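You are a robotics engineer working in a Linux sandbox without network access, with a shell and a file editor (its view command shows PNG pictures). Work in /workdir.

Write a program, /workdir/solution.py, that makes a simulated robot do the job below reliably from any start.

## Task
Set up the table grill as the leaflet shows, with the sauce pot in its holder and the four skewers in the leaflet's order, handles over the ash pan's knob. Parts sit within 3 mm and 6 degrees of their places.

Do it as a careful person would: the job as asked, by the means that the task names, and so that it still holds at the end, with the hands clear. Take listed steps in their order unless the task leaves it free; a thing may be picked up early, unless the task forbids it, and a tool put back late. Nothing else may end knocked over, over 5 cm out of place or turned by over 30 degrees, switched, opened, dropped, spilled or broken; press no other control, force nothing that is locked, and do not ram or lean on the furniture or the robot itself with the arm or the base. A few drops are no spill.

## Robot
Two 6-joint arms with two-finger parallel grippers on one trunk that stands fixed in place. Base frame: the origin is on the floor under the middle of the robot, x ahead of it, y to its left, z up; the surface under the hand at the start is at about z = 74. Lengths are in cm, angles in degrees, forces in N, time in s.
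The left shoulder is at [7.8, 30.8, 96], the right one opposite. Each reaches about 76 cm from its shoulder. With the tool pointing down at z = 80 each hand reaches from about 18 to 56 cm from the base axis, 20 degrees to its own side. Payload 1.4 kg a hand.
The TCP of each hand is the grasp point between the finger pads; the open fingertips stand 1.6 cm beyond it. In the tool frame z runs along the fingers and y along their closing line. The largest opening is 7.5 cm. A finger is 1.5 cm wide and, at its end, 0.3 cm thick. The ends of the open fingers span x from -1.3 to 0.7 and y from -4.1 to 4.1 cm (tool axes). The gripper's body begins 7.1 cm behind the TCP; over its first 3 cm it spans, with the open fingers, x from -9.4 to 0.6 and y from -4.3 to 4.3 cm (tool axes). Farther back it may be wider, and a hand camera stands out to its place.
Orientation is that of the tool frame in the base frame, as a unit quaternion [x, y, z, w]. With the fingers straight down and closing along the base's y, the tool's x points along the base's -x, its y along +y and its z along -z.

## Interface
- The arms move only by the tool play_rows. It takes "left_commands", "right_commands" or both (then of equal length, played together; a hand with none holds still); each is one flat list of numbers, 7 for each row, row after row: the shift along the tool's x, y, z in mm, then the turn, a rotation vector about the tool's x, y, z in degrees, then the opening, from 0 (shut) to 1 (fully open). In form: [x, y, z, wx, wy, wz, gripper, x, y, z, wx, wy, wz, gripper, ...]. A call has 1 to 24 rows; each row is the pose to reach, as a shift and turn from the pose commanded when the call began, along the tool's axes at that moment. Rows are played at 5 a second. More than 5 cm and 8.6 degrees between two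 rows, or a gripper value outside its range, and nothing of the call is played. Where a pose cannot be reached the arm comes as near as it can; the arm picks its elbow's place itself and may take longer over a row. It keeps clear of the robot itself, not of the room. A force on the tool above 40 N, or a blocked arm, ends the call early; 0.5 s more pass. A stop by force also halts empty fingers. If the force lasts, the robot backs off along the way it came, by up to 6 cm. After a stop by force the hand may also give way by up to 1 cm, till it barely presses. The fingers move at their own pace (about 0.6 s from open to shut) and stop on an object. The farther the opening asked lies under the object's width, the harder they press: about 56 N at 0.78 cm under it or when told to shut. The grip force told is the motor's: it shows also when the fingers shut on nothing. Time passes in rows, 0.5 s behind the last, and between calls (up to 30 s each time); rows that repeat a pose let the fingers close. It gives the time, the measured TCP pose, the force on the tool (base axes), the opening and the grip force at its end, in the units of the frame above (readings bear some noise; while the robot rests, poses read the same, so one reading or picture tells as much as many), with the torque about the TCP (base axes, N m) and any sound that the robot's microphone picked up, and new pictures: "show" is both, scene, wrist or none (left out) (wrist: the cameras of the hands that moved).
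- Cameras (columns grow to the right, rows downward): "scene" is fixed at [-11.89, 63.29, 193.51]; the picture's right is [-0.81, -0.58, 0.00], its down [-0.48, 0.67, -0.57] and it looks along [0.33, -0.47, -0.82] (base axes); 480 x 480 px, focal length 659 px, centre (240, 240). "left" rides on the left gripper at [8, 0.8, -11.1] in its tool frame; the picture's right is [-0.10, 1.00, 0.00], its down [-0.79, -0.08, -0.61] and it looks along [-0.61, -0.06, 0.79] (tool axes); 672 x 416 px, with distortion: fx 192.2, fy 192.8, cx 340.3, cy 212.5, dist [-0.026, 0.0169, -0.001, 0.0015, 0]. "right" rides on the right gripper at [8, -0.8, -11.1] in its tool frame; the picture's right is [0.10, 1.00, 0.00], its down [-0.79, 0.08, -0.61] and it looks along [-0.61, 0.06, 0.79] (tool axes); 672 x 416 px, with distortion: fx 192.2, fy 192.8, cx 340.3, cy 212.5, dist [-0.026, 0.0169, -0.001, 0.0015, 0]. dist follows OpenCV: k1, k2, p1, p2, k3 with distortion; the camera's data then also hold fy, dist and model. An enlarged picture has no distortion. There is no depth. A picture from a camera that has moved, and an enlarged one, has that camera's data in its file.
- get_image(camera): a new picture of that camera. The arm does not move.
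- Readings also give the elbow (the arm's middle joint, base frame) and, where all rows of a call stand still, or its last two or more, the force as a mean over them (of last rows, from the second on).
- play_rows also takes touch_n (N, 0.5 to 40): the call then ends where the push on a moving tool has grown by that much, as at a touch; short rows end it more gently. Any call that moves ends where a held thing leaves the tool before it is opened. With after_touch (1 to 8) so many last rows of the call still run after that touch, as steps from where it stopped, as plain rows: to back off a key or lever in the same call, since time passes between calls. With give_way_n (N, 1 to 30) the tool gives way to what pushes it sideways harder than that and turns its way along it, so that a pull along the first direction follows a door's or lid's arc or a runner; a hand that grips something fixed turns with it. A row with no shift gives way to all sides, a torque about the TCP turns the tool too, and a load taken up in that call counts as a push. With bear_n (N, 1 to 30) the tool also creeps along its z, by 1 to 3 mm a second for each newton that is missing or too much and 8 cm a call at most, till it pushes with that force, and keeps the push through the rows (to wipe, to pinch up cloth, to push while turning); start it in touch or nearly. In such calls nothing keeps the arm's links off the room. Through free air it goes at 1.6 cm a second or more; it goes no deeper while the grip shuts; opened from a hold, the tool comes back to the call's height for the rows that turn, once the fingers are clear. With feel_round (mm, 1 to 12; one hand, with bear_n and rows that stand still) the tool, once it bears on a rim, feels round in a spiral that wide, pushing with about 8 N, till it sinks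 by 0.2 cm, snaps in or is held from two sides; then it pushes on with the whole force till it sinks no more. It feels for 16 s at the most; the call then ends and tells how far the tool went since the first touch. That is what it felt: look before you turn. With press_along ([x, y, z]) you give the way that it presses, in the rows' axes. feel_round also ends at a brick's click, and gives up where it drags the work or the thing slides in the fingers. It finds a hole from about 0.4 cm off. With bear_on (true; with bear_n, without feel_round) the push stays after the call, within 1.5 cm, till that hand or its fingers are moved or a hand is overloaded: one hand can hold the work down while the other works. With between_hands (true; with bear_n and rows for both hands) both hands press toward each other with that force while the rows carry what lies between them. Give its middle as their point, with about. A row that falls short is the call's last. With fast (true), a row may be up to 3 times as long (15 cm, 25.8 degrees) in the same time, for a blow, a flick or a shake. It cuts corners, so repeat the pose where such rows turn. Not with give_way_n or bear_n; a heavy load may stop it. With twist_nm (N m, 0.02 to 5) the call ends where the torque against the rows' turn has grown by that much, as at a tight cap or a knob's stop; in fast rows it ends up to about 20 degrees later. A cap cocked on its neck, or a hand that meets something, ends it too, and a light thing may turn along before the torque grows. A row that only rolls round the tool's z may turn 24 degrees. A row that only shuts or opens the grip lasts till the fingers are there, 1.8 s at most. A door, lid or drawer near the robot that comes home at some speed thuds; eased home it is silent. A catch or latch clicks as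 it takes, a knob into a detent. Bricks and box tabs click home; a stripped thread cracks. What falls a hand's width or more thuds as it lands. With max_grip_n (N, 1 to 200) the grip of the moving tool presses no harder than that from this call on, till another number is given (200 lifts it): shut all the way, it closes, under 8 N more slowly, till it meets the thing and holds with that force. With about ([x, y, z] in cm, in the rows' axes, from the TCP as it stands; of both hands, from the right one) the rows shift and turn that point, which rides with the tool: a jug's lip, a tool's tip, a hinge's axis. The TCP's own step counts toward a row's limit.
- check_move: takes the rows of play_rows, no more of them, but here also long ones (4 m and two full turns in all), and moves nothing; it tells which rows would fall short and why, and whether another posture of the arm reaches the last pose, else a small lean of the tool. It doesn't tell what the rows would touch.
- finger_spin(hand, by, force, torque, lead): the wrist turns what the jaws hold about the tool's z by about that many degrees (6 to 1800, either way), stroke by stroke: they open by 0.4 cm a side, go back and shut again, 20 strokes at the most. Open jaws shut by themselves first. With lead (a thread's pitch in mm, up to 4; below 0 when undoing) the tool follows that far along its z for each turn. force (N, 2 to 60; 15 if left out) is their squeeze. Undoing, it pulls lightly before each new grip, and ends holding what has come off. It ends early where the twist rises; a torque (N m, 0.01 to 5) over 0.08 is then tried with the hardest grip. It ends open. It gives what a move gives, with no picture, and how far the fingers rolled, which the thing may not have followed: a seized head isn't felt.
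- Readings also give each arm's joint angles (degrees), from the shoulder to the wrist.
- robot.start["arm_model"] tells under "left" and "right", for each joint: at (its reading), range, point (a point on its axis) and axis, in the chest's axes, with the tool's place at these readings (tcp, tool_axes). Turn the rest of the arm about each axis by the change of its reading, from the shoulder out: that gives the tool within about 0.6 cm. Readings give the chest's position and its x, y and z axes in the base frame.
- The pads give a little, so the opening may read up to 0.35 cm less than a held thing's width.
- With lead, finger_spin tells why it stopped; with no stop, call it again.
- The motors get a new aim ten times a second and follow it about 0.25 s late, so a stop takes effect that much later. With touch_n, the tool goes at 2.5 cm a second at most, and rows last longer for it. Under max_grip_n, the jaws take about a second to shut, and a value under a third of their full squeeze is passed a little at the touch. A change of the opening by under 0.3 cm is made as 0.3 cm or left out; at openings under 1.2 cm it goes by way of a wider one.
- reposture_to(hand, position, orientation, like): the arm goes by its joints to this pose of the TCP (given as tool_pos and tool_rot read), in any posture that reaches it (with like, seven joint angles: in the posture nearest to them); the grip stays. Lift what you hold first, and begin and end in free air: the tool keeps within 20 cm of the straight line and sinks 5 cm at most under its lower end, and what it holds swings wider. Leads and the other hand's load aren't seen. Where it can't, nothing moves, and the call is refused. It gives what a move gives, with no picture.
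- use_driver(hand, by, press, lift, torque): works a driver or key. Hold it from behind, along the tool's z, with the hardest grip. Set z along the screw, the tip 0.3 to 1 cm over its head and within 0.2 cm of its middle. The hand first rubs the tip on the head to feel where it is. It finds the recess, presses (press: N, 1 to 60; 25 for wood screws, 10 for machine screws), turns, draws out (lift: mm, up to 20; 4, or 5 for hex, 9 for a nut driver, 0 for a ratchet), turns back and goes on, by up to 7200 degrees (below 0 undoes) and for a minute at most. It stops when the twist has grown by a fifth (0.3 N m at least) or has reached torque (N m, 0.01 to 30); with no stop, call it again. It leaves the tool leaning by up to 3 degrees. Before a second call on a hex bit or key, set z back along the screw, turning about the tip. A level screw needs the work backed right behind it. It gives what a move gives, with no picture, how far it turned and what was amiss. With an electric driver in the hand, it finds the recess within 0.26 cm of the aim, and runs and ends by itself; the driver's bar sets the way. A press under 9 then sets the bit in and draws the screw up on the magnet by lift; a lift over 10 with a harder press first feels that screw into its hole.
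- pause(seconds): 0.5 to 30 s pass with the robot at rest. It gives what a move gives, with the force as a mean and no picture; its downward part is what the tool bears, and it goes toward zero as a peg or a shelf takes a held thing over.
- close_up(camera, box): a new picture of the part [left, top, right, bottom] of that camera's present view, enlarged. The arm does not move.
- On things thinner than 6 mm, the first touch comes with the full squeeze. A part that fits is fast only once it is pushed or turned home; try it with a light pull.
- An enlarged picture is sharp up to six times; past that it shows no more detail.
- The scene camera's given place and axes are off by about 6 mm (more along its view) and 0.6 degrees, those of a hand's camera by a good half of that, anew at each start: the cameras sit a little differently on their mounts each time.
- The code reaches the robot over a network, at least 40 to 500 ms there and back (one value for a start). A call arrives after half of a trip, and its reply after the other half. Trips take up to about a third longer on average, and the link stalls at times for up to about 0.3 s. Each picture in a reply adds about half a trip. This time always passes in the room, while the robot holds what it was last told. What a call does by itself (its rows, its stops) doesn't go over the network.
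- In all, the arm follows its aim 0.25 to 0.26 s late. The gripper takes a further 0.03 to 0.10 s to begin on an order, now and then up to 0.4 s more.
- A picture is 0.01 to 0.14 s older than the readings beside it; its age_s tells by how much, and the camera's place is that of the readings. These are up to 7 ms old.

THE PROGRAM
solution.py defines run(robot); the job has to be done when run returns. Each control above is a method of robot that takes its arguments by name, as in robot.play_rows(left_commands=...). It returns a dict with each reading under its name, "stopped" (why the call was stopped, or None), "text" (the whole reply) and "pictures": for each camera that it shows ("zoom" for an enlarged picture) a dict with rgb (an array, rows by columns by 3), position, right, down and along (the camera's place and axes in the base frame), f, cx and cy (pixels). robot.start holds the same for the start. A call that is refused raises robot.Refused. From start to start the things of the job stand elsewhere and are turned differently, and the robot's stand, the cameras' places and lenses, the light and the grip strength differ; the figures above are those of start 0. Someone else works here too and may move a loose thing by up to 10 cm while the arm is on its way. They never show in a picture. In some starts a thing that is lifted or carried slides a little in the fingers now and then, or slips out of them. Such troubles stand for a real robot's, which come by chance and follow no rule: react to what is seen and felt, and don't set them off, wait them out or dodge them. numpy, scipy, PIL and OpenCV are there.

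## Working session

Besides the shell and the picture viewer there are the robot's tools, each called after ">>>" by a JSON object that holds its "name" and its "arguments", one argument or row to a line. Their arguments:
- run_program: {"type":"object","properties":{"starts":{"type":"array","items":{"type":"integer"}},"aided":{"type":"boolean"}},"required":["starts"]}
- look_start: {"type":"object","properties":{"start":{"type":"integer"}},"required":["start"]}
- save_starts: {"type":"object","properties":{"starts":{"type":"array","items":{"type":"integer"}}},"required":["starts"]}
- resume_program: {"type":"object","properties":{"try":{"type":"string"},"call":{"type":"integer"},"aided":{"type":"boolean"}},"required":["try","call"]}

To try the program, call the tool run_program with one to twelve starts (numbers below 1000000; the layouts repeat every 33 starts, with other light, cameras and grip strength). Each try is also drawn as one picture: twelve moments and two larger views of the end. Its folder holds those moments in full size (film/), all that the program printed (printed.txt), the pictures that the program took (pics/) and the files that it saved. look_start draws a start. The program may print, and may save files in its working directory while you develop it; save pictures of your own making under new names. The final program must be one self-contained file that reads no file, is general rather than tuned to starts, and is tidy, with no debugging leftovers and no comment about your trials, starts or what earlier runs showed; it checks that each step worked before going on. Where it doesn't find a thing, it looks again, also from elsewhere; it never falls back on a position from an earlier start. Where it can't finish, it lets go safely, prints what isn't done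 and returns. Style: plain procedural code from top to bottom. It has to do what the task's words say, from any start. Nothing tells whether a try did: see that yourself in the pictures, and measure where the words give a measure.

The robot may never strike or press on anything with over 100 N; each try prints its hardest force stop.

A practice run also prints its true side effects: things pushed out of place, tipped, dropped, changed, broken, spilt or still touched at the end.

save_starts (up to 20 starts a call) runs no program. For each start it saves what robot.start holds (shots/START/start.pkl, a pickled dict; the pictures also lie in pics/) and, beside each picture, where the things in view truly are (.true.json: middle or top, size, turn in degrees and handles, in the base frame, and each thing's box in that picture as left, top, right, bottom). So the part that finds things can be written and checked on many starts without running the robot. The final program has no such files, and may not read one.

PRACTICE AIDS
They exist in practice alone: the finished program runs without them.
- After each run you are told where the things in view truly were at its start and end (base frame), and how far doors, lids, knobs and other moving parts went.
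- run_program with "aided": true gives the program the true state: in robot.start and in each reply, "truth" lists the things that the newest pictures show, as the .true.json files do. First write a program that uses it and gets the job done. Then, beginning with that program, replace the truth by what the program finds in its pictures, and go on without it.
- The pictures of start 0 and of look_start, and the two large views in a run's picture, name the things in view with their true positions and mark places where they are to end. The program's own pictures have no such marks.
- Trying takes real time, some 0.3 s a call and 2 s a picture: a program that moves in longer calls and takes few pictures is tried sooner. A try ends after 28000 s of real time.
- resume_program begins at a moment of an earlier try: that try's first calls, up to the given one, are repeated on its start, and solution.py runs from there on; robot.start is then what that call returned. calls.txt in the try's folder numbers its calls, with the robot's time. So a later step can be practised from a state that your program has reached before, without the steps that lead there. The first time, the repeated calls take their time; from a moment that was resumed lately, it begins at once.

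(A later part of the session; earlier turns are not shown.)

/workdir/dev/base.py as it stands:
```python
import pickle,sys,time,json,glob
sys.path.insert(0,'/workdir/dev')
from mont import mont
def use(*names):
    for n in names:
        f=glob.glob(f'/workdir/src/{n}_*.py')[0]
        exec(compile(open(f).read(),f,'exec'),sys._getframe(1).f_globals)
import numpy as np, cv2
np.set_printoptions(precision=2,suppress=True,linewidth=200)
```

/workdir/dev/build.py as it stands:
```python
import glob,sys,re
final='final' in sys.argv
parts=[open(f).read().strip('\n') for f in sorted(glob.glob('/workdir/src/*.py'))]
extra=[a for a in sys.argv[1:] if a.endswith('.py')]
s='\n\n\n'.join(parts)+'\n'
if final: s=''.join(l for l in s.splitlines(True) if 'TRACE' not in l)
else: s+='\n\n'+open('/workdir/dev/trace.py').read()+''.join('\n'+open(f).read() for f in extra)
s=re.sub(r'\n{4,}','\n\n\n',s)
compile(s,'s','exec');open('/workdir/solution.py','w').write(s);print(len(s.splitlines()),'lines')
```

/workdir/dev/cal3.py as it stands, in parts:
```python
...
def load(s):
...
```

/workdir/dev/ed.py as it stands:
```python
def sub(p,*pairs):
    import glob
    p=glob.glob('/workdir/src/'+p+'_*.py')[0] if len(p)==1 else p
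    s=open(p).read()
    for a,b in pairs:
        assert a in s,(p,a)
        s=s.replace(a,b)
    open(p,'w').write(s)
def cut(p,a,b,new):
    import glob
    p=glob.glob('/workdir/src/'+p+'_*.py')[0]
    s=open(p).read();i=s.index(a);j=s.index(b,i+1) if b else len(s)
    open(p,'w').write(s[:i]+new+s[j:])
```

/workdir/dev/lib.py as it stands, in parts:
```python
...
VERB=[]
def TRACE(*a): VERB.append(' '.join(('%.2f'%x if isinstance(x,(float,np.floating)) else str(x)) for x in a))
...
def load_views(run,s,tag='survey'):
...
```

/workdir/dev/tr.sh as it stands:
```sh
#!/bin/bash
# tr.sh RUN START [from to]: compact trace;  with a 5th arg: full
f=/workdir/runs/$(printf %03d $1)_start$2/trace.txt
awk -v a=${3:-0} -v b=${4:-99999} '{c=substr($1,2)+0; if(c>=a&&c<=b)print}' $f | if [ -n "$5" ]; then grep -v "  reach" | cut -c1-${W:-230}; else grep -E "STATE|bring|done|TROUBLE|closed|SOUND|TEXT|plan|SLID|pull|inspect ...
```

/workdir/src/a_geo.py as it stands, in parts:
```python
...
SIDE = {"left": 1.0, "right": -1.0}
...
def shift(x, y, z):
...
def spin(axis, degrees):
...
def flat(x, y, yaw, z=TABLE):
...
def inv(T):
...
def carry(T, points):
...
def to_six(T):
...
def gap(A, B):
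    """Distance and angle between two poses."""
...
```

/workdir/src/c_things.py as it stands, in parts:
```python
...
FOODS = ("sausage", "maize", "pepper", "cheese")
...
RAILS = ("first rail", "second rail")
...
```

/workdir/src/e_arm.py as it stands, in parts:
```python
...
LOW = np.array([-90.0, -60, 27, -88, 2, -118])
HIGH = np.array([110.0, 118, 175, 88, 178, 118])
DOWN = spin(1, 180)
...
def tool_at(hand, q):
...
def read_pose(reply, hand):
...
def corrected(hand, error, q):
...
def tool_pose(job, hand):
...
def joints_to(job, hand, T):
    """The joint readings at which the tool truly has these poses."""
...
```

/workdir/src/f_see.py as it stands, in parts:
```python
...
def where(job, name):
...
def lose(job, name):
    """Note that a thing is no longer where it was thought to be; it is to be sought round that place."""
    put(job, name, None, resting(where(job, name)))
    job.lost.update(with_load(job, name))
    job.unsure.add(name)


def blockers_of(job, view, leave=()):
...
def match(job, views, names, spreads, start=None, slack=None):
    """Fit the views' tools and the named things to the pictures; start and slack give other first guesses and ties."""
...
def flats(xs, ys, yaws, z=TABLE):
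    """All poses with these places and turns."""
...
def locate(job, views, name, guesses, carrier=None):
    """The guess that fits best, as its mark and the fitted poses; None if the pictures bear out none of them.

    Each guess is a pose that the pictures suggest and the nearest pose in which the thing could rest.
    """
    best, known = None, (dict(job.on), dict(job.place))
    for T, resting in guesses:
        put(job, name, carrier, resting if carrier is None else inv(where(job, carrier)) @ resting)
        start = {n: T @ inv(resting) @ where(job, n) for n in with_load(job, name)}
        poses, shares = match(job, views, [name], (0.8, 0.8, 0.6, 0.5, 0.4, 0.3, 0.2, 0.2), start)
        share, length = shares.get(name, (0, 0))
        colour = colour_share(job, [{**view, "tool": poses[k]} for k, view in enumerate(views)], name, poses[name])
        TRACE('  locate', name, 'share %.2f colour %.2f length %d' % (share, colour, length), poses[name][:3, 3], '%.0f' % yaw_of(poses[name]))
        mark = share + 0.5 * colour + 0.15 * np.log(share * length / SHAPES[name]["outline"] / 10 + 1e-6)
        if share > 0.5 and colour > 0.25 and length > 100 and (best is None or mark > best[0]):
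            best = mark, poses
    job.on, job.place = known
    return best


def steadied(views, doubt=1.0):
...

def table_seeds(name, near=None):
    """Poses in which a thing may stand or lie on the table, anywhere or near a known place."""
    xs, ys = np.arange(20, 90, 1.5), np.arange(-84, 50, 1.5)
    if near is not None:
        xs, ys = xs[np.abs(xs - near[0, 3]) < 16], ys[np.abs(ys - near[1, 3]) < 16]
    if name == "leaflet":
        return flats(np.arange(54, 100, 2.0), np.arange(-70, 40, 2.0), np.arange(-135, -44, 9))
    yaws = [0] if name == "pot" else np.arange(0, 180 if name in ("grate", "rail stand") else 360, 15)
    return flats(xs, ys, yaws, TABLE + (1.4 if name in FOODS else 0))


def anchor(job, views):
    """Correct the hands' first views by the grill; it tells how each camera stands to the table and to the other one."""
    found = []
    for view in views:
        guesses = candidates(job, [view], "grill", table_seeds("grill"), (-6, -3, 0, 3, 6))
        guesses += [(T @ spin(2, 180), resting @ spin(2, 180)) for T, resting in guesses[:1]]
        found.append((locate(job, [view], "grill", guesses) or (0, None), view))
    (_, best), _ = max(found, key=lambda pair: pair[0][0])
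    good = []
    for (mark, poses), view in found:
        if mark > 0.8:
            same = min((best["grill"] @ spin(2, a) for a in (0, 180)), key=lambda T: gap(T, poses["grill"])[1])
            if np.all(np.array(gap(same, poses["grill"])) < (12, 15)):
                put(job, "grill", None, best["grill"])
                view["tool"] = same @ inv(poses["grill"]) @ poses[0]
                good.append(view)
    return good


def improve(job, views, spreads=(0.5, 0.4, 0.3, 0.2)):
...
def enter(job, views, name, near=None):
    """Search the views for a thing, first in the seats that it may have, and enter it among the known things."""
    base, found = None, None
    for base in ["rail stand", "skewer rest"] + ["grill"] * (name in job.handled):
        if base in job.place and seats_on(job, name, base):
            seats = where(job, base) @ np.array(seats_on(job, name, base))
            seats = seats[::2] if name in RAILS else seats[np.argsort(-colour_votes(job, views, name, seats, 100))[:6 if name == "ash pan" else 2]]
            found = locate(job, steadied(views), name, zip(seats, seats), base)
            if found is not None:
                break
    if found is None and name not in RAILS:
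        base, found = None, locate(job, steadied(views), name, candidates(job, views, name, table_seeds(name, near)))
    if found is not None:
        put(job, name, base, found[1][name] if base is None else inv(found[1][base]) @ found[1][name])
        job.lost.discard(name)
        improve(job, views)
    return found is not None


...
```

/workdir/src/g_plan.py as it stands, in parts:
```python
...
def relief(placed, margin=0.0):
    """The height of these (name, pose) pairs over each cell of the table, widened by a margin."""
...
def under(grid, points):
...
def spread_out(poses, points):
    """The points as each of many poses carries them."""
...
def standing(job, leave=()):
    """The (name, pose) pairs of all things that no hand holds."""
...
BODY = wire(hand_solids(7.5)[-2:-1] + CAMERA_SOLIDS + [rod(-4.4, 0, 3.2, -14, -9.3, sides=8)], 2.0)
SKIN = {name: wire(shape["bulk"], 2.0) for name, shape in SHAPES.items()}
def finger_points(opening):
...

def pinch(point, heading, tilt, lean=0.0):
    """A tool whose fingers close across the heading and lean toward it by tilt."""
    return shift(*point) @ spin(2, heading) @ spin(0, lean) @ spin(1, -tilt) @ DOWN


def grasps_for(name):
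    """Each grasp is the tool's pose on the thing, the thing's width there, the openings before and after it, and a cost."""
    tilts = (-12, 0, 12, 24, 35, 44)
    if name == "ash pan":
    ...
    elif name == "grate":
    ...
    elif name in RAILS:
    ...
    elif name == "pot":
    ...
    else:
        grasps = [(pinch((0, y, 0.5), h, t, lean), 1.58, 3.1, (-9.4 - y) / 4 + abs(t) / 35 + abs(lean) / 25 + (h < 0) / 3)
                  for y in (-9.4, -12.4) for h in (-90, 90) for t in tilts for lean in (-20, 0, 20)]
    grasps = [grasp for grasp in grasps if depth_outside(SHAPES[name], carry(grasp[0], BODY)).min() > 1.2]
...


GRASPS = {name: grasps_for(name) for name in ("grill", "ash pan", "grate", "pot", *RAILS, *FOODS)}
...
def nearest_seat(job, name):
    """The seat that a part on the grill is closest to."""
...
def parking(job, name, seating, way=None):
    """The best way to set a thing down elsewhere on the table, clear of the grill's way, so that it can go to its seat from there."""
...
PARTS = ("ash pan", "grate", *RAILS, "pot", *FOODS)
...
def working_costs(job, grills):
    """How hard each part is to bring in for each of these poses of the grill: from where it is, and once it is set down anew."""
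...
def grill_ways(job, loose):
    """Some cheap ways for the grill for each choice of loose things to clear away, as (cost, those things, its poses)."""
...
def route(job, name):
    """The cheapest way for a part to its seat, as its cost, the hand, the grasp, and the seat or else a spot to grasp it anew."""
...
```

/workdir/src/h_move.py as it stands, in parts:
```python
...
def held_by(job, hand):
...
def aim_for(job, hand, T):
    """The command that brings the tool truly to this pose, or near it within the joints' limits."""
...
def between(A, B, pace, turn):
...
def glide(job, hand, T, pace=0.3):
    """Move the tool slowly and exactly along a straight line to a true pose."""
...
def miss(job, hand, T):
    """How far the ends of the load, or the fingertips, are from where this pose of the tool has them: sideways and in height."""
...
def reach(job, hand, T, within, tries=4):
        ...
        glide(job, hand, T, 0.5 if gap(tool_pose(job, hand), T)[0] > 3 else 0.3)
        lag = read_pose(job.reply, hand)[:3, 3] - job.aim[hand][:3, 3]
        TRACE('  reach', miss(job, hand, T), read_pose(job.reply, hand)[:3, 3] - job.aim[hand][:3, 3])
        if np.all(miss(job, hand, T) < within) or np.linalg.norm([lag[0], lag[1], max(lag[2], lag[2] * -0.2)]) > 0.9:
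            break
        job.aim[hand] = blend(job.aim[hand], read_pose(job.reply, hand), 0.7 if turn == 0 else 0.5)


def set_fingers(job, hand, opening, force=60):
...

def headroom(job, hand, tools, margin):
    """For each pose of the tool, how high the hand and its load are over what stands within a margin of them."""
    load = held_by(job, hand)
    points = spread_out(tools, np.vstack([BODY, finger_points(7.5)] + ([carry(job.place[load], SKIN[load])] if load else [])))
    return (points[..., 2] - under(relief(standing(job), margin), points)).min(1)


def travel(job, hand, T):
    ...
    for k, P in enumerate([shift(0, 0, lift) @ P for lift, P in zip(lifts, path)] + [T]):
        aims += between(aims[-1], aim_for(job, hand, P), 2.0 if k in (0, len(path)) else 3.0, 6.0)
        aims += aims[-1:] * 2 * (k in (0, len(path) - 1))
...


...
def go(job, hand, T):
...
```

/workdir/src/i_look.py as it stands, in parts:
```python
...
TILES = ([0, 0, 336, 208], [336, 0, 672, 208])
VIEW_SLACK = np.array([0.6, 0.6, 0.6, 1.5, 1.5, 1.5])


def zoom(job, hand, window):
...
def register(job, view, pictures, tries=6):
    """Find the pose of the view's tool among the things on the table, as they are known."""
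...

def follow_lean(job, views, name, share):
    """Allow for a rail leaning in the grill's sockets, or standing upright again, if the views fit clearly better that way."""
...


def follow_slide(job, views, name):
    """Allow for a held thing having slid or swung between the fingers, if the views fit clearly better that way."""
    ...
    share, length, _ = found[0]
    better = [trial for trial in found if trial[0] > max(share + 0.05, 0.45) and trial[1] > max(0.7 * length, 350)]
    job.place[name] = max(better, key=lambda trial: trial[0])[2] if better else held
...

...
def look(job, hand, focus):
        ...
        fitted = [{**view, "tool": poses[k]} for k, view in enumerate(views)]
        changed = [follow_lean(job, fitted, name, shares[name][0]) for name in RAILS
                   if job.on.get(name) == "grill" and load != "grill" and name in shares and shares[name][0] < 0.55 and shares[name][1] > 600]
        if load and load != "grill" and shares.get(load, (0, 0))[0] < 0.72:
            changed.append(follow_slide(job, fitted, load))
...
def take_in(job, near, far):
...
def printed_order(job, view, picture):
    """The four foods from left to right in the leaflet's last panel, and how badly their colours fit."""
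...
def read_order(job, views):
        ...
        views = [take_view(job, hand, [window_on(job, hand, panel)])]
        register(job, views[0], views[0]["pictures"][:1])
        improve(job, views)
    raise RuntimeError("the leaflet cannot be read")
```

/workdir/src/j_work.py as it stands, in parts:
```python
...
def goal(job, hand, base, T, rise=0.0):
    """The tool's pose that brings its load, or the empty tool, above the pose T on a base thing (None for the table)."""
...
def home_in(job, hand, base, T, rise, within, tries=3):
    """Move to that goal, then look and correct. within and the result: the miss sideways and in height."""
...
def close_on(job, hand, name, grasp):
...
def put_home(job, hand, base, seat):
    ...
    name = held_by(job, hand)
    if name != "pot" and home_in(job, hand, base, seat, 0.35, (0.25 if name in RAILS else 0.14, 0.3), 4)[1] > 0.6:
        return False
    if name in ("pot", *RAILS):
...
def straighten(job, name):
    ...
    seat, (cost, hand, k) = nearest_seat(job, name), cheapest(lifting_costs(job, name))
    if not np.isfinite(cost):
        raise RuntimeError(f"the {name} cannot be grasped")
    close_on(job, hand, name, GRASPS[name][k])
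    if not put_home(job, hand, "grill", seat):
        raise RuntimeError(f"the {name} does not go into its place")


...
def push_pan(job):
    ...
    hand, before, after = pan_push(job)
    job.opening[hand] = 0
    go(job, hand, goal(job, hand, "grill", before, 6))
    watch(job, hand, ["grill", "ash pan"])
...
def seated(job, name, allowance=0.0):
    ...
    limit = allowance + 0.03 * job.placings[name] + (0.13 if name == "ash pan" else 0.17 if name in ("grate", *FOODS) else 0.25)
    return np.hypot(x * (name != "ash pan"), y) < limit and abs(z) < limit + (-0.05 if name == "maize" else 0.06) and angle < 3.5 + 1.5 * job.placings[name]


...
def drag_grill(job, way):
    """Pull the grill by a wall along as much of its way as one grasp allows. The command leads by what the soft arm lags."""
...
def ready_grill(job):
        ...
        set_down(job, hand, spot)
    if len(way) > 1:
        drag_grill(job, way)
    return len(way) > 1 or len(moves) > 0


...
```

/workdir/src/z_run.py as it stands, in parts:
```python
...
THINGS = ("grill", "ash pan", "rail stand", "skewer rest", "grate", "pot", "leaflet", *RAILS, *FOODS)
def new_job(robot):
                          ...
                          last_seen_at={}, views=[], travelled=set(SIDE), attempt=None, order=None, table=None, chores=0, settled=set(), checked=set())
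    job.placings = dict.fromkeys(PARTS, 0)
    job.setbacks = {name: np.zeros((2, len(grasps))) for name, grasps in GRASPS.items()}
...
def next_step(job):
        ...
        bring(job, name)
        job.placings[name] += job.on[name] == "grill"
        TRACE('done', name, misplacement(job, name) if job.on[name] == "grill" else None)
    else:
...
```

View /workdir/view/a.png

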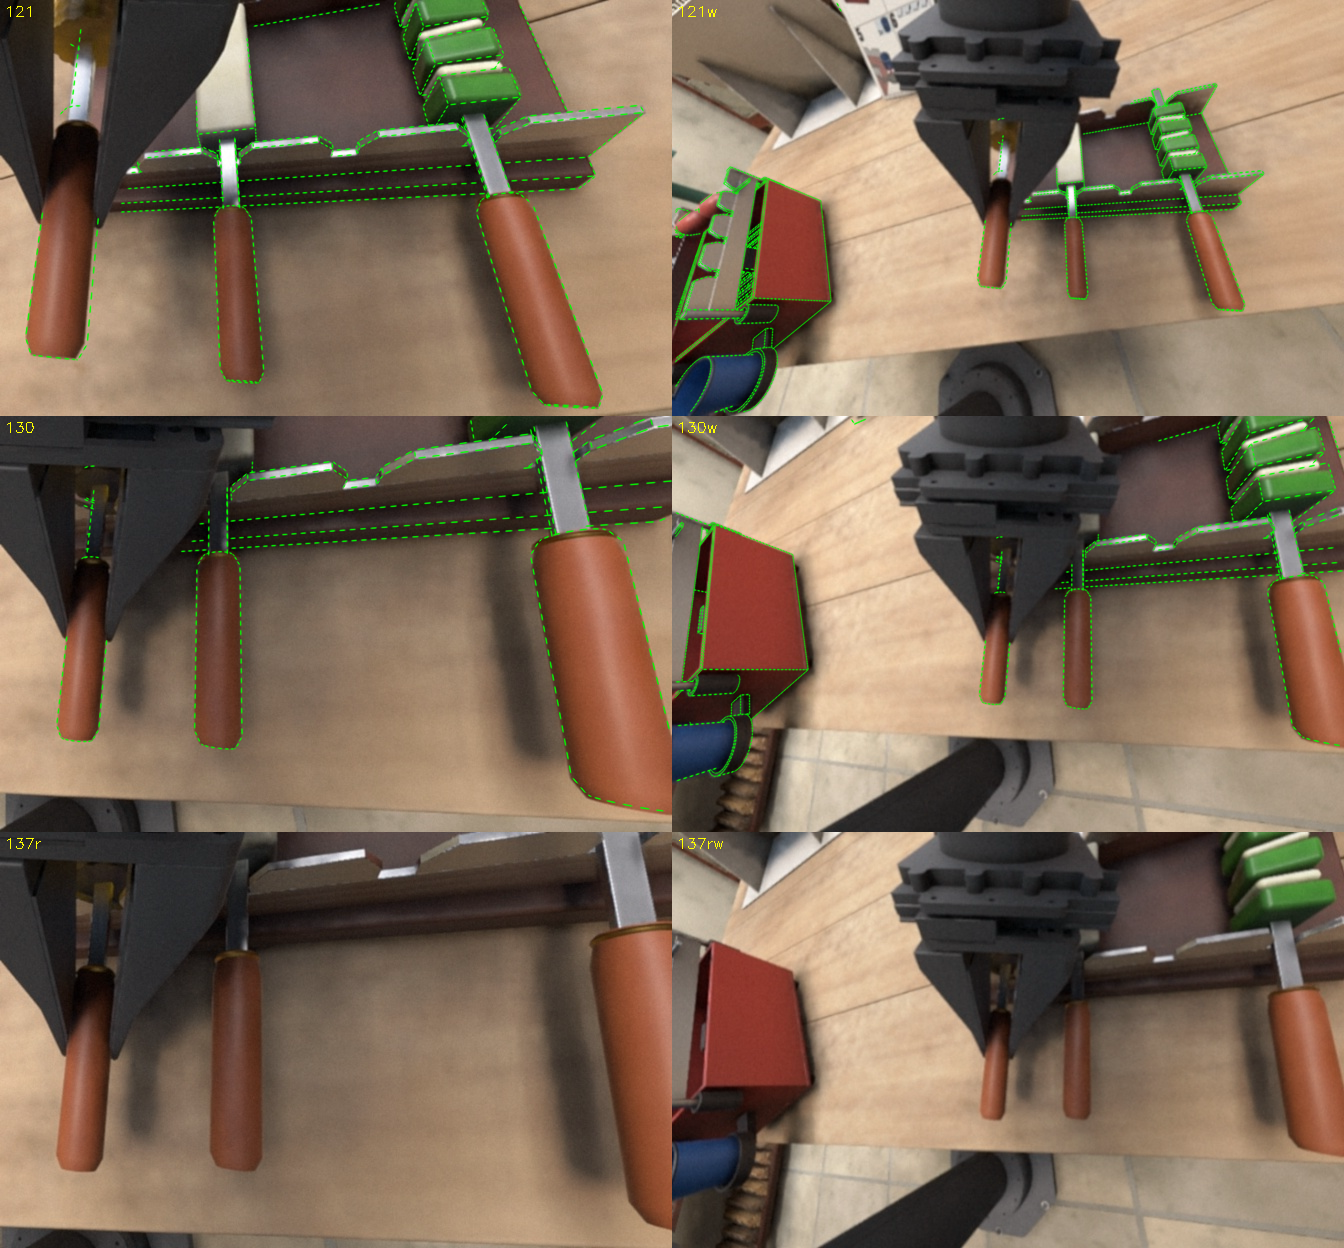

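```bash
cd /workdir/dev; cat > /tmp/a.py <<'E'
from lib import *
np.set_printoptions(precision=2,suppress=True,linewidth=200)
job=SimpleNamespace(**pickle.load(open('/workdir/runs/027_start28/state_129.pkl','rb')))
for n in job.place: print(n,job.on[n],to_six(where(job,n))[[0,1,5]])
G=where(job,'grill')
for g in (G,flat(46,1.1,-86.7),flat(39,1.36,-152.5)):
    w=working_costs(job,g[None]);print(to_six(g)[[0,1,5]],{k:v.ravel().round(1).tolist() for k,v in w.items()})
loose=[name for name in PARTS if job.on[name] is None]
for c,cl,way in grill_ways(job,loose)[:12]: print(round(c,1),cl,len(way),to_six(way[-1])[[0,1,5]])
print(route(job,'ash pan')[0])
job=SimpleNamespace(**pickle.load(open('/workdir/runs/027_start28/state_929.pkl','rb')))
print(job.on, job.grasp['right']['number'],to_six(job.place['sausage']@job.grasp['right']['pose']))
print(parking(job,'sausage',np.zeros(job.setbacks['sausage'].shape+(1,)))[0])
job.place['sausage']=inv(job.grasp['right']['pose'])
print(parking(job,'sausage',np.zeros(job.setbacks['sausage'].shape+(1,)))[0])
E
./py /tmp/a.py; ./tr.sh 27 28 112 129 f
```

```text
grill None [ 43.06  -2.64 -92.49]
ash pan None [ 29.11  20.62 -59.59]
rail stand None [52.23 34.56  3.15]
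skewer rest None [  40.86  -46.05 -103.95]
grate None [ 62.62  15.87 123.16]
pot None [ 30.47 -14.42 -10.67]
leaflet None [  81.52  -32.04 -108.24]
first rail rail stand [52.36 32.61  2.41]
second rail rail stand [52.13 36.84  2.76]
sausage skewer rest [  40.25  -48.46 -103.63]
maize None [ 57.08 -23.32 179.49]
pepper skewer rest [  39.04  -53.15 -103.46]
cheese skewer rest [  41.44  -43.78 -103.71]
[ 43.06  -2.64 -92.49] {'ash pan': [inf, inf]}
[ 46.    1.1 -86.7] {'ash pan': [0.8, 1.2], 'grate': [3.3, 0.7], 'first rail': [1.3, 1.0], 'second rail': [1.3, 1.0], 'pot': [0.0, 0.0], 'sausage': [0.9, 0.3], 'maize': [9.8, 0.3], 'pepper': [1.7, 0.3], 'cheese': [0.3, 0.3]}
[  39.      1.36 -152.5 ] {'ash pan': [5.0, 0.0], 'grate': [3.3, 0.0], 'first rail': [0.9, 0.3], 'second rail': [0.9, 0.3], 'pot': [0.0, 0.0], 'sausage': [1.4, 0.3], 'maize': [3.6, 0.3], 'pepper': [1.1, 0.1], 'cheese': [1.8, 0.0]}
33.5 () 8 [  39.06    1.36 -152.49]
40.3 ('ash pan',) 12 [  39.06    1.36 -152.49]
40.5 ('pot',) 8 [  39.06    1.36 -152.49]
41.0 ('pot', 'maize') 3 [ 47.06   1.36 -72.49]
41.1 ('pot',) 11 [39.06 -6.64  7.51]
41.3 ('grate',) 9 [  39.06    1.36 -152.49]
41.5 ('maize',) 7 [  43.06    1.36 -152.49]
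42.3 ('pot', 'maize') 5 [ 43.06  -6.64 -52.49]
43.0 ('ash pan',) 7 [ 43.06   9.36 -52.49]
43.1 ('pot', 'maize') 7 [ 43.06 -14.64 -52.49]
43.2 ('ash pan',) 5 [ 47.06   5.36 -72.49]
43.7 ('maize',) 13 [39.06  1.36 27.51]
inf
{'grill': None, 'ash pan': 'grill', 'rail stand': None, 'skewer rest': None, 'grate': 'grill', 'pot': 'grill', 'leaflet': None, 'first rail': 'grill', 'second rail': 'grill', 'sausage': 'right', 'maize': 'skewer rest', 'pepper': 'skewer rest', 'cheese': 'skewer rest'} 18 [  0.17   0.13   0.19  -0.19 -21.49   0.5 ]
inf
inf
[112 290 378] closed grill 0.38 [-0.05  0.13  0.2  -0.27  0.29 -0.  ]
[113 294 383] drag 0 [ 1.7   1.88  0.18  1.77 -0.   -0.26] lag [ 1.73 -1.49 -0.21  1.73  1.85  0.43] 0.33 [9.5, -4.1, -0.4]
[114 299 389] drag 1 [ 1.99  0.16  0.26  2.23 -0.02 -0.92] lag [ 3.61 -1.49 -0.29  1.93  6.21  1.5 ] -2.02 [7.4, -7.4, 0.1]
[117 304 397] look 18 r corr 0.22 0.8 *grill 0.76/5695 grate 0.38/3230 first 0.44/215 
[117 304 397] drag 2 [ 2.12 -1.19 -0.12  0.43 -0.26 -1.27] lag [ 5.34 -0.29 -0.51 -0.43 10.18  3.02] -4.96 [6.2, -10.1, 0.3]
[118 310 403] drag 3 [ 1.82 -1.63 -0.28 -0.92  0.03 -3.86] lag [ 6.6   1.26 -0.69 -2.02 14.3   7.09] -6.27 [-3.0, -12.7, 0.3]
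[119 314 408] drag 4 [ 0.77 -1.47 -0.36 -3.13  0.09 -2.99] lag [ 6.83  2.47 -0.92 -4.04 14.93 10.34] -6.16 [-2.0, -10.6, 0.0]
[123 321 416] look 19 r corr 0.11 0.6 *grill 0.64/5889 
[129 331 424] look 20 r corr 0.16 0.3 *grill 0.79/5711 ash p 0.49/639 
[129 331 424] done ash pan None
[129 331 424] STATE ash pan
[129 331 427] plan 8 [  39.06    1.36   74.     -0.     -0.   -152.49] []
```

```bash
cd /workdir/dev; cp -r ../src src_bak5; cat > /tmp/e.py <<'E'
from ed import *
sub('g',('''        grasps = [(pinch((0, y, 0.5), h, t, lean), 1.58, 3.1, (-9.4 - y) / 4 + abs(t) / 35 + abs(lean) / 25 + (h < 0) / 3)
                  for y in (-9.4, -12.4) for h in (-90, 90) for t in tilts for lean in (-20, 0, 20)]''',
'''        grasps = [(shift(0, y, 0) @ spin(1, lean) @ pinch((0, 0, 0.5), h, t), 1.58, 3.1, (-9.4 - y) / 4 + abs(t) / 35 + abs(lean) / 25 + (h < 0) / 3)
                  for y in (-9.4, -12.4) for h in (-90, 90) for t in tilts for lean in (-20, 0, 20)]'''),
('def pinch(point, heading, tilt, lean=0.0):','def pinch(point, heading, tilt):'),
('spin(2, heading) @ spin(0, lean) @ spin(1, -tilt) @ DOWN','spin(2, heading) @ spin(1, -tilt) @ DOWN'))
sub('h',('''        lag = read_pose(job.reply, hand)[:3, 3] - job.aim[hand][:3, 3]
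''','''        x, y, z = read_pose(job.reply, hand)[:3, 3] - job.aim[hand][:3, 3]
'''),
('''        if np.all(miss(job, hand, T) < within) or np.linalg.norm([lag[0], lag[1], max(lag[2], lag[2] * -0.2)]) > 0.9:
''','''        held_back = np.linalg.norm([x, y, max(z, -0.2 * z)]) > 0.9 and headroom(job, hand, tool_pose(job, hand)[None], 0.4)[0] < 0.4
        if np.all(miss(job, hand, T) < within) or held_back:
'''),
('''def headroom(job, hand, tools, margin):
    """For each pose of the tool, how high the hand and its load are over what stands within a margin of them."""
    load = held_by(job, hand)
    points = spread_out(tools, np.vstack([BODY, finger_points(7.5)] + ([carry(job.place[load], SKIN[load])] if load else [])))
    return (points[..., 2] - under(relief(standing(job), margin), points)).min(1)
''','''def hand_points(job, hand):
    load = held_by(job, hand)
    return np.vstack([BODY, finger_points(7.5)] + ([carry(job.place[load], SKIN[load])] if load else []))


def headroom(job, hand, tools, margin):
    """For each pose of the tool, how high the hand and its load are over what stands within a margin of them."""
    points = spread_out(tools, hand_points(job, hand))
    return (points[..., 2] - under(relief(standing(job), margin), points)).min(1)


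def aim_over(job, hand, T):
    """A command for a pose on the way; where the arm is too short for it, it swings up so that nothing hangs any lower."""
    q, points = np.clip(joints_to(job, hand, T), LOW + 2, HIGH - 2), hand_points(job, hand)
    for _ in range(3):
        q[1] -= max(np.max(carry(T, points)[:, 2] - carry(corrected(hand, job.error[hand], q), points)[:, 2]), 0)
    return tool_at(hand, q)
'''),
('aims += between(aims[-1], aim_for(job, hand, P), 2.0','aims += between(aims[-1], aim_over(job, hand, P), 2.0'))
sub('i',('if trial[0] > max(share + 0.05, 0.45) and trial[1] > max(0.7 * length, 350)]','if trial[1] > max(0.7 * length, 350) and trial[0] > max(share + 0.03 + 50 / trial[1], 0.45)]'))
cut('i','def follow_lean','def follow_slide','''def rivals_of(job, name):
    """Other places of a thing that look much like its known one, each with the lead that it needs: a rail may lean in its
    sockets, and the grate's bars and the pieces of pepper repeat."""
    if name in RAILS:
        return [(nearest_seat(job, name) @ shift(0, 0, abs(a) / 7) @ spin(0, a) @ shift(0, 0, -abs(a) / 7), 0.08 + 0.05 * (a != 0))
                for a in (0, -4, 4, -8, 8)]
    return [(job.place[name] @ shift(*np.multiply(REPEATS[name], s)), 0.04) for s in (-1, 1)]


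def follow_rivals(job, views, name, share):
    """Take a rival place for a thing if the views fit clearly better that way."""
    found = [(max(share, 0.34), job.place[name])]
    slack = {name: (0.1, 0.08, 0.05, 1.0, 0.1, 0.4)} if name in RAILS else None
    for job.place[name], lead in rivals_of(job, name):
        poses, shares = match(job, steadied(views, 0.005), [name], (0.2, 0.15, 0.1, 0.08), slack=slack)
        found.append((shares.get(name, [0])[0] - lead, job.place[name] @ inv(where(job, name)) @ poses[name]))
    best, job.place[name] = max(found, key=lambda trial: trial[0])
    if best > found[0][0]: TRACE('  RIVAL', name, np.array([t[0] for t in found]), to_six(inv(found[0][1]) @ job.place[name]))
    return best > found[0][0]


''')
sub('i',('''        changed = [follow_lean(job, fitted, name, shares[name][0]) for name in RAILS
                   if job.on.get(name) == "grill" and load != "grill" and name in shares and shares[name][0] < 0.55 and shares[name][1] > 600]
''','''        doubtful = [name for name in RAILS if job.on.get(name) == "grill" and load != "grill" and shares.get(name, [1])[0] < 0.55]
        doubtful += [name for name in REPEATS if name in focus and job.on[name] != "grill" and shares.get(name, [1])[0] < 0.8]
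        changed = [follow_rivals(job, fitted, name, shares[name][0]) for name in doubtful if shares[name][1] > 600]
'''),
('''VIEW_SLACK = np.array([0.6, 0.6, 0.6, 1.5, 1.5, 1.5])
''','''VIEW_SLACK = np.array([0.6, 0.6, 0.6, 1.5, 1.5, 1.5])
REPEATS = {"grate": (1.805, 0, 0), "pepper": (0, 2.06, 0)}
'''))
sub('j',('''    if name != "pot" and home_in(job, hand, base, seat, 0.35, (0.25 if name in RAILS else 0.14, 0.3), 4)[1] > 0.6:
''','''    if name != "pot" and home_in(job, hand, base, seat, 0.8 if name in FOODS else 0.35, (0.25 if name in RAILS else 0.14, 0.3), 4).max() > 0.6:
'''),
('''    close_on(job, hand, name, GRASPS[name][k])
    if not put_home''','''    close_on(job, hand, name, GRASPS[name][k])
    if name in FOODS:
        glide(job, hand, shift(0, 0, 1.0) @ tool_pose(job, hand), 0.15)
    if not put_home'''),
('''    job.unsure.add(name)
    set_fingers(job, hand, job.grasp[hand]["release"])''','''    job.unsure.add(name)
    job.placings[name] += base == "grill"
    set_fingers(job, hand, job.grasp[hand]["release"])'''),
('''    job.opening[hand] = 0
    go(job, hand, goal(job, hand, "grill", before, 6))''','''    job.opening[hand], job.placings["ash pan"] = 0, job.placings["ash pan"] + 1
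    go(job, hand, goal(job, hand, "grill", before, 6))'''),
('''    return np.hypot(x * (name != "ash pan"), y) < limit and abs(z) < limit + (-0.05 if name == "maize" else 0.06) and angle < 3.5 + 1.5 * job.placings[name]
''','''    return (np.hypot(x * (name != "ash pan"), y) < limit and abs(z) < limit + (-0.05 if name == "maize" else 0.06)
            and angle < (2.5 if name in RAILS else 4.0) + job.placings[name] + 10 * allowance)
'''),
('''    if not np.isfinite(cost):
        raise RuntimeError(f"there is no room to set the {name} down")''','''    if not np.isfinite(cost):
        job.place[name] = inv(job.grasp[hand]["pose"])
        raise RuntimeError(f"there is no room to set the {name} down")'''),
('''    if len(way) > 1:
        drag_grill(job, way)
    return len(way) > 1 or len(moves) > 0
''','''    rest = way
    for _ in range(2):
        if len(rest) > 1:
            drag_grill(job, rest)
            here = where(job, "grill")
            apart = np.array([np.dot(gap(here, T), (1, 0.25)) for T in way])
            rest = np.array([here, *way[min(apart.argmin() + 1, len(way) - 1):]]) if apart[-1] > 2 else []
    return len(way) > 1 or len(moves) > 0
'''))
sub('z',('''        job.placings[name] += job.on[name] == "grill"
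''',''),('job.placings = dict.fromkeys(PARTS, 0)','job.placings = dict.fromkeys(THINGS, 0)'))
E
./py /tmp/e.py; ./tr.sh 27 22 0 60 f | grep -E "leaflet|order|TROUB" | head -20; ./py judge.py 27; ls
```

```text
[25 51 125]   locate leaflet share 0.17 colour 0.43 length 2952 [56.44 36.77 74.  ] -107
[25 51 125]   locate leaflet share 0.24 colour 0.42 length 2744 [52.24 37.01 74.  ] -58
[25 51 125]   locate leaflet share 0.24 colour 0.40 length 3033 [56.98 33.07 74.  ] -41
[32 88 161]   locate leaflet share 0.58 colour 0.71 length 178 [ 82.94 -45.72  74.  ] -80
[32 88 162]   locate leaflet share 0.82 colour 0.74 length 103 [ 84.38 -51.07  74.  ] -89
[32 88 162]   locate leaflet share 0.85 colour 0.63 length 102 [ 84.26 -49.2   74.  ] -90
[32 88 162] order (np.float64(7.9780606316322356), ('sausage', 'maize', 'pepper', 'cheese'))
[32 88 162] order (np.float64(15.660816791570177), ('maize', 'pepper', 'cheese', 'sausage'))
[37 100 172] order (np.float64(23.811839783562483), ('maize', 'pepper', 'cheese', 'sausage'))
[37 100 172] order (np.float64(16.074912519141296), ('maize', 'pepper', 'cheese', 'sausage'))
[41 109 179] order (np.float64(38.90860761844539), ('maize', 'pepper', 'cheese', 'sausage'))
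[41 109 179] order (np.float64(22.933027117163938), ('maize', 'pepper', 'cheese', 'sausage'))
[45 118 185] order (np.float64(52.193176005356335), ('sausage', 'cheese', 'maize', 'pepper'))
[45 118 185] order (np.float64(33.206974673581556), ('sausage', 'maize', 'pepper', 'cheese'))
[49 126 192] order (np.float64(46.397703992608044), ('pepper', 'sausage', 'maize', 'cheese'))
[49 126 192] order (np.float64(45.383383131806696), ('pepper', 'sausage', 'maize', 'cheese'))
[53 135 199] order (np.float64(53.2995922368825), ('sausage', 'pepper', 'cheese', 'maize'))
[53 135 199] order (np.float64(33.769980599933675), ('pepper', 'cheese', 'maize', 'sausage'))
[57 144 206] order (np.float64(49.37312228728297), ('sausage', 'pepper', 'cheese', 'maize'))
[57 144 206] order (np.float64(46.179900902092506), ('sausage', 'maize', 'pepper', 'cheese'))
_start16 ash 0.09 | fire 0.03 | notc 0.19 t4 | notc 0.26 t5!! | saus 0.09 | maiz 0.12 | pepp 0.10 | chee 0.12 | sauc 0.13 9
7_start2 ash 0.21 | fire 0.12 | notc 0.07 | notc 0.06 | saus 0.03 | maiz 0.14 | pepp 0.11 | chee 0.05 | sauc 0.15 9
_start21 ash 0.13 | fire 0.06 | notc 0.03 | notc 0.05 | saus 0.13 | maiz 0.09 | pepp 0.09 | chee 0.05 | sauc 0.04 9
_start22 no looks
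_start27 ash 0.12 | fire 19.68!! | notc 44.97!! | notc 40.77!! | saus 40.52!! | maiz 28.40!! | pepp 39.18!! | chee 28.52!! | sauc 14.11!! 9
_start28 ash 0.23 | fire 0.11 | notc 0.12 | notc 0.29 t7!! | saus 45.35 t6!! | maiz 54.08!! | pepp 55.56!! | chee 44.63!! | sauc 0.04 9
_start29 ash 0.11 | fire 0.05 | notc 0.04 | notc 0.08 | saus 0.13 | maiz 0.24 | pepp 0.17 | chee 0.12 | sauc 0.03 9
_start31 ash 0.20 | fire 0.06 | notc 0.05 | notc 0.04 | saus 0.10 | maiz 0.11 | pepp 0.13 | chee 0.22 | sauc 0.02 9
7_start6 ash 0.09 | fire 0.07 | notc 0.11 | notc 0.08 | saus 0.10 | maiz 0.12 | pepp 0.23 | chee 0.09 | sauc 0.07 9
7_start8 ash 0.01 | fire 0.06 | notc 0.03 t2 | notc 0.05 | saus 0.20 | maiz 0.08 | pepp 0.11 | chee 0.12 | sauc 0.15 9
__pycache__
base.py
build.py
cal.pkl
cal.py
cal2.py
cal3.pkl
cal3.py
col.py
cons.py
det.py
dims.py
dims2.py
e1.py
e2.py
e3.py
ed.py
errs.py
exp_pull.py
exp_rail.py
fin.py
fing.py
hy.py
judge.py
k0.py
kin.py
lay.py
lay2.py
lays.pkl
lean.py
lib.py
mklay.py
mkres.py
mont.py
mot0.py
mot1.py
plan.py
py
resume.pkl
sheet.py
show.py
show2.py
show3.py
sim.py
src_bak1
src_bak2
src_bak3
src_bak4
src_bak5
t.py
top.py
tr.sh
trace.py
v1.py
v2.py
v3.py
v4.py
v5.py
v6.py
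x_body.py
x_dith.py
x_hyst.py
x_survey.py
```

```bash
cd /workdir/dev; cat > /tmp/e.py <<'E'
from ed import *
sub('f',('''def table_seeds(name, near=None):
    """Poses in which a thing may stand or lie on the table, anywhere or near a known place."""''','''def table_seeds(job, name, near=None):
    """Poses in which a thing may stand or lie on the table, anywhere or near a known place; the leaflet stands behind the rest."""'''),
('''        return flats(np.arange(54, 100, 2.0), np.arange(-70, 40, 2.0), np.arange(-135, -44, 9))''',
'''        others = [where(job, other)[1, 3] for other in job.place]
        return flats(np.arange(54, 100, 2.0), np.arange(min(others) - 16, max(others) + 1, 2.0), np.arange(-135, -44, 9))'''),
('table_seeds("grill")','table_seeds(job, "grill")'),('table_seeds(name, near)','table_seeds(job, name, near)'),
('colour > 0.25 and length > 100 and','colour > 0.25 and length > (400 if name == "leaflet" else 100) and'))
sub('i',('''        register(job, views[0], views[0]["pictures"][:1])
        improve(job, views)
''','''        register(job, views[0], views[0]["pictures"][:1])
        if turn < 2 or not enter(job, views, "leaflet"):
            improve(job, views)
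'''))
E
./py /tmp/e.py; cat > /tmp/a.py <<'E'
from lib import *
np.set_printoptions(precision=2,suppress=True,linewidth=200)
for run,s in ((27,22),(27,27),(27,16)):
    job,(near,far)=load_views(run,s); job.travelled=set(SIDE)
    VERB.clear()
    views=take_in(job,near,far)
    print(s,{n:to_six(where(job,n))[[0,1,5]].round(0).tolist() for n in job.place})
    print([v for v in VERB if 'leaflet' in v])
    if 'leaflet' in job.place: print([printed_order(job,v,p) for v in views for p in v['pictures']])
E
./py /tmp/a.py
```

```text
22 {'grill': [55.0, -24.0, 167.0], 'ash pan': [44.0, -3.0, 30.0], 'rail stand': [48.0, 18.0, -179.0], 'skewer rest': [50.0, -58.0, -90.0], 'grate': [68.0, -4.0, 2.0], 'pot': [56.0, -39.0, -0.0], 'leaflet': [84.0, -45.0, -90.0], 'first rail': [48.0, 16.0, -180.0], 'second rail': [48.0, 20.0, -180.0], 'sausage': [50.0, -61.0, -89.0], 'maize': [50.0, -51.0, -89.0], 'pepper': [50.0, -66.0, -89.0], 'cheese': [50.0, -56.0, -90.0]}
['  locate leaflet share 0.86 colour 0.72 length 757 [ 83.8 -45.4  74. ] -90', '  locate leaflet share 0.74 colour 0.70 length 716 [96.27  0.7  74.  ] -90', '  locate leaflet share 0.45 colour 0.70 length 715 [ 83.04 -48.61  74.  ] -86']
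[(np.float64(5.702011046347501), ('cheese', 'sausage', 'maize', 'pepper')), (inf, None), (np.float64(1.0844239890315244), ('sausage', 'maize', 'pepper', 'cheese')), (inf, None), (inf, None), (inf, None), (inf, None), (inf, None)]
27 {'grill': [50.0, -12.0, -161.0], 'ash pan': [41.0, 10.0, 82.0], 'rail stand': [43.0, 30.0, 18.0], 'skewer rest': [39.0, -50.0, -79.0], 'grate': [54.0, 11.0, 90.0], 'pot': [52.0, -33.0, -3.0], 'leaflet': [77.0, -36.0, -88.0], 'first rail': [44.0, 28.0, 18.0], 'second rail': [42.0, 33.0, 18.0], 'sausage': [39.0, -53.0, -79.0], 'maize': [38.0, -43.0, -79.0], 'pepper': [40.0, -58.0, -79.0], 'cheese': [39.0, -48.0, -79.0]}
['  locate leaflet share 0.88 colour 0.71 length 958 [ 77.18 -35.42  74.  ] -89', '  locate leaflet share 0.56 colour 0.62 length 959 [ 76.79 -42.29  74.  ] -88', '  locate leaflet share 0.52 colour 0.66 length 824 [ 75.55 -29.69  74.  ] -86']
[(np.float64(5.19795038893627), ('cheese', 'sausage', 'maize', 'pepper')), (inf, None), (np.float64(0.6260565616002781), ('sausage', 'maize', 'pepper', 'cheese')), (inf, None), (inf, None), (inf, None), (inf, None), (inf, None)]
16 {'grill': [47.0, -11.0, -62.0], 'ash pan': [38.0, 9.0, 2.0], 'rail stand': [42.0, 34.0, 0.0], 'skewer rest': [41.0, -44.0, -99.0], 'grate': [59.0, 17.0, 86.0], 'pot': [30.0, -9.0, 5.0], 'leaflet': [77.0, -31.0, -96.0], 'first rail': [42.0, 32.0, 0.0], 'second rail': [42.0, 37.0, 0.0], 'sausage': [40.0, -47.0, -98.0], 'maize': [42.0, -37.0, -98.0], 'pepper': [40.0, -51.0, -98.0], 'cheese': [41.0, -42.0, -99.0]}
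['  locate leaflet share 0.84 colour 0.77 length 1168 [ 77.25 -31.21  74.  ] -97', '  locate leaflet share 0.57 colour 0.71 length 1184 [ 77.47 -27.01  74.  ] -96', '  locate leaflet share 0.51 colour 0.67 length 1240 [ 76.11 -38.08  74.  ] -96']
[(np.float64(0.6542864250122881), ('sausage', 'maize', 'pepper', 'cheese')), (inf, None), (np.float64(0.7517539771693407), ('sausage', 'maize', 'pepper', 'cheese')), (inf, None), (inf, None), (inf, None), (inf, None), (inf, None)]
```

```bash
cd /workdir; rm -f dev/resume.pkl; python3 dev/build.py
```

```text
2246 lines
```

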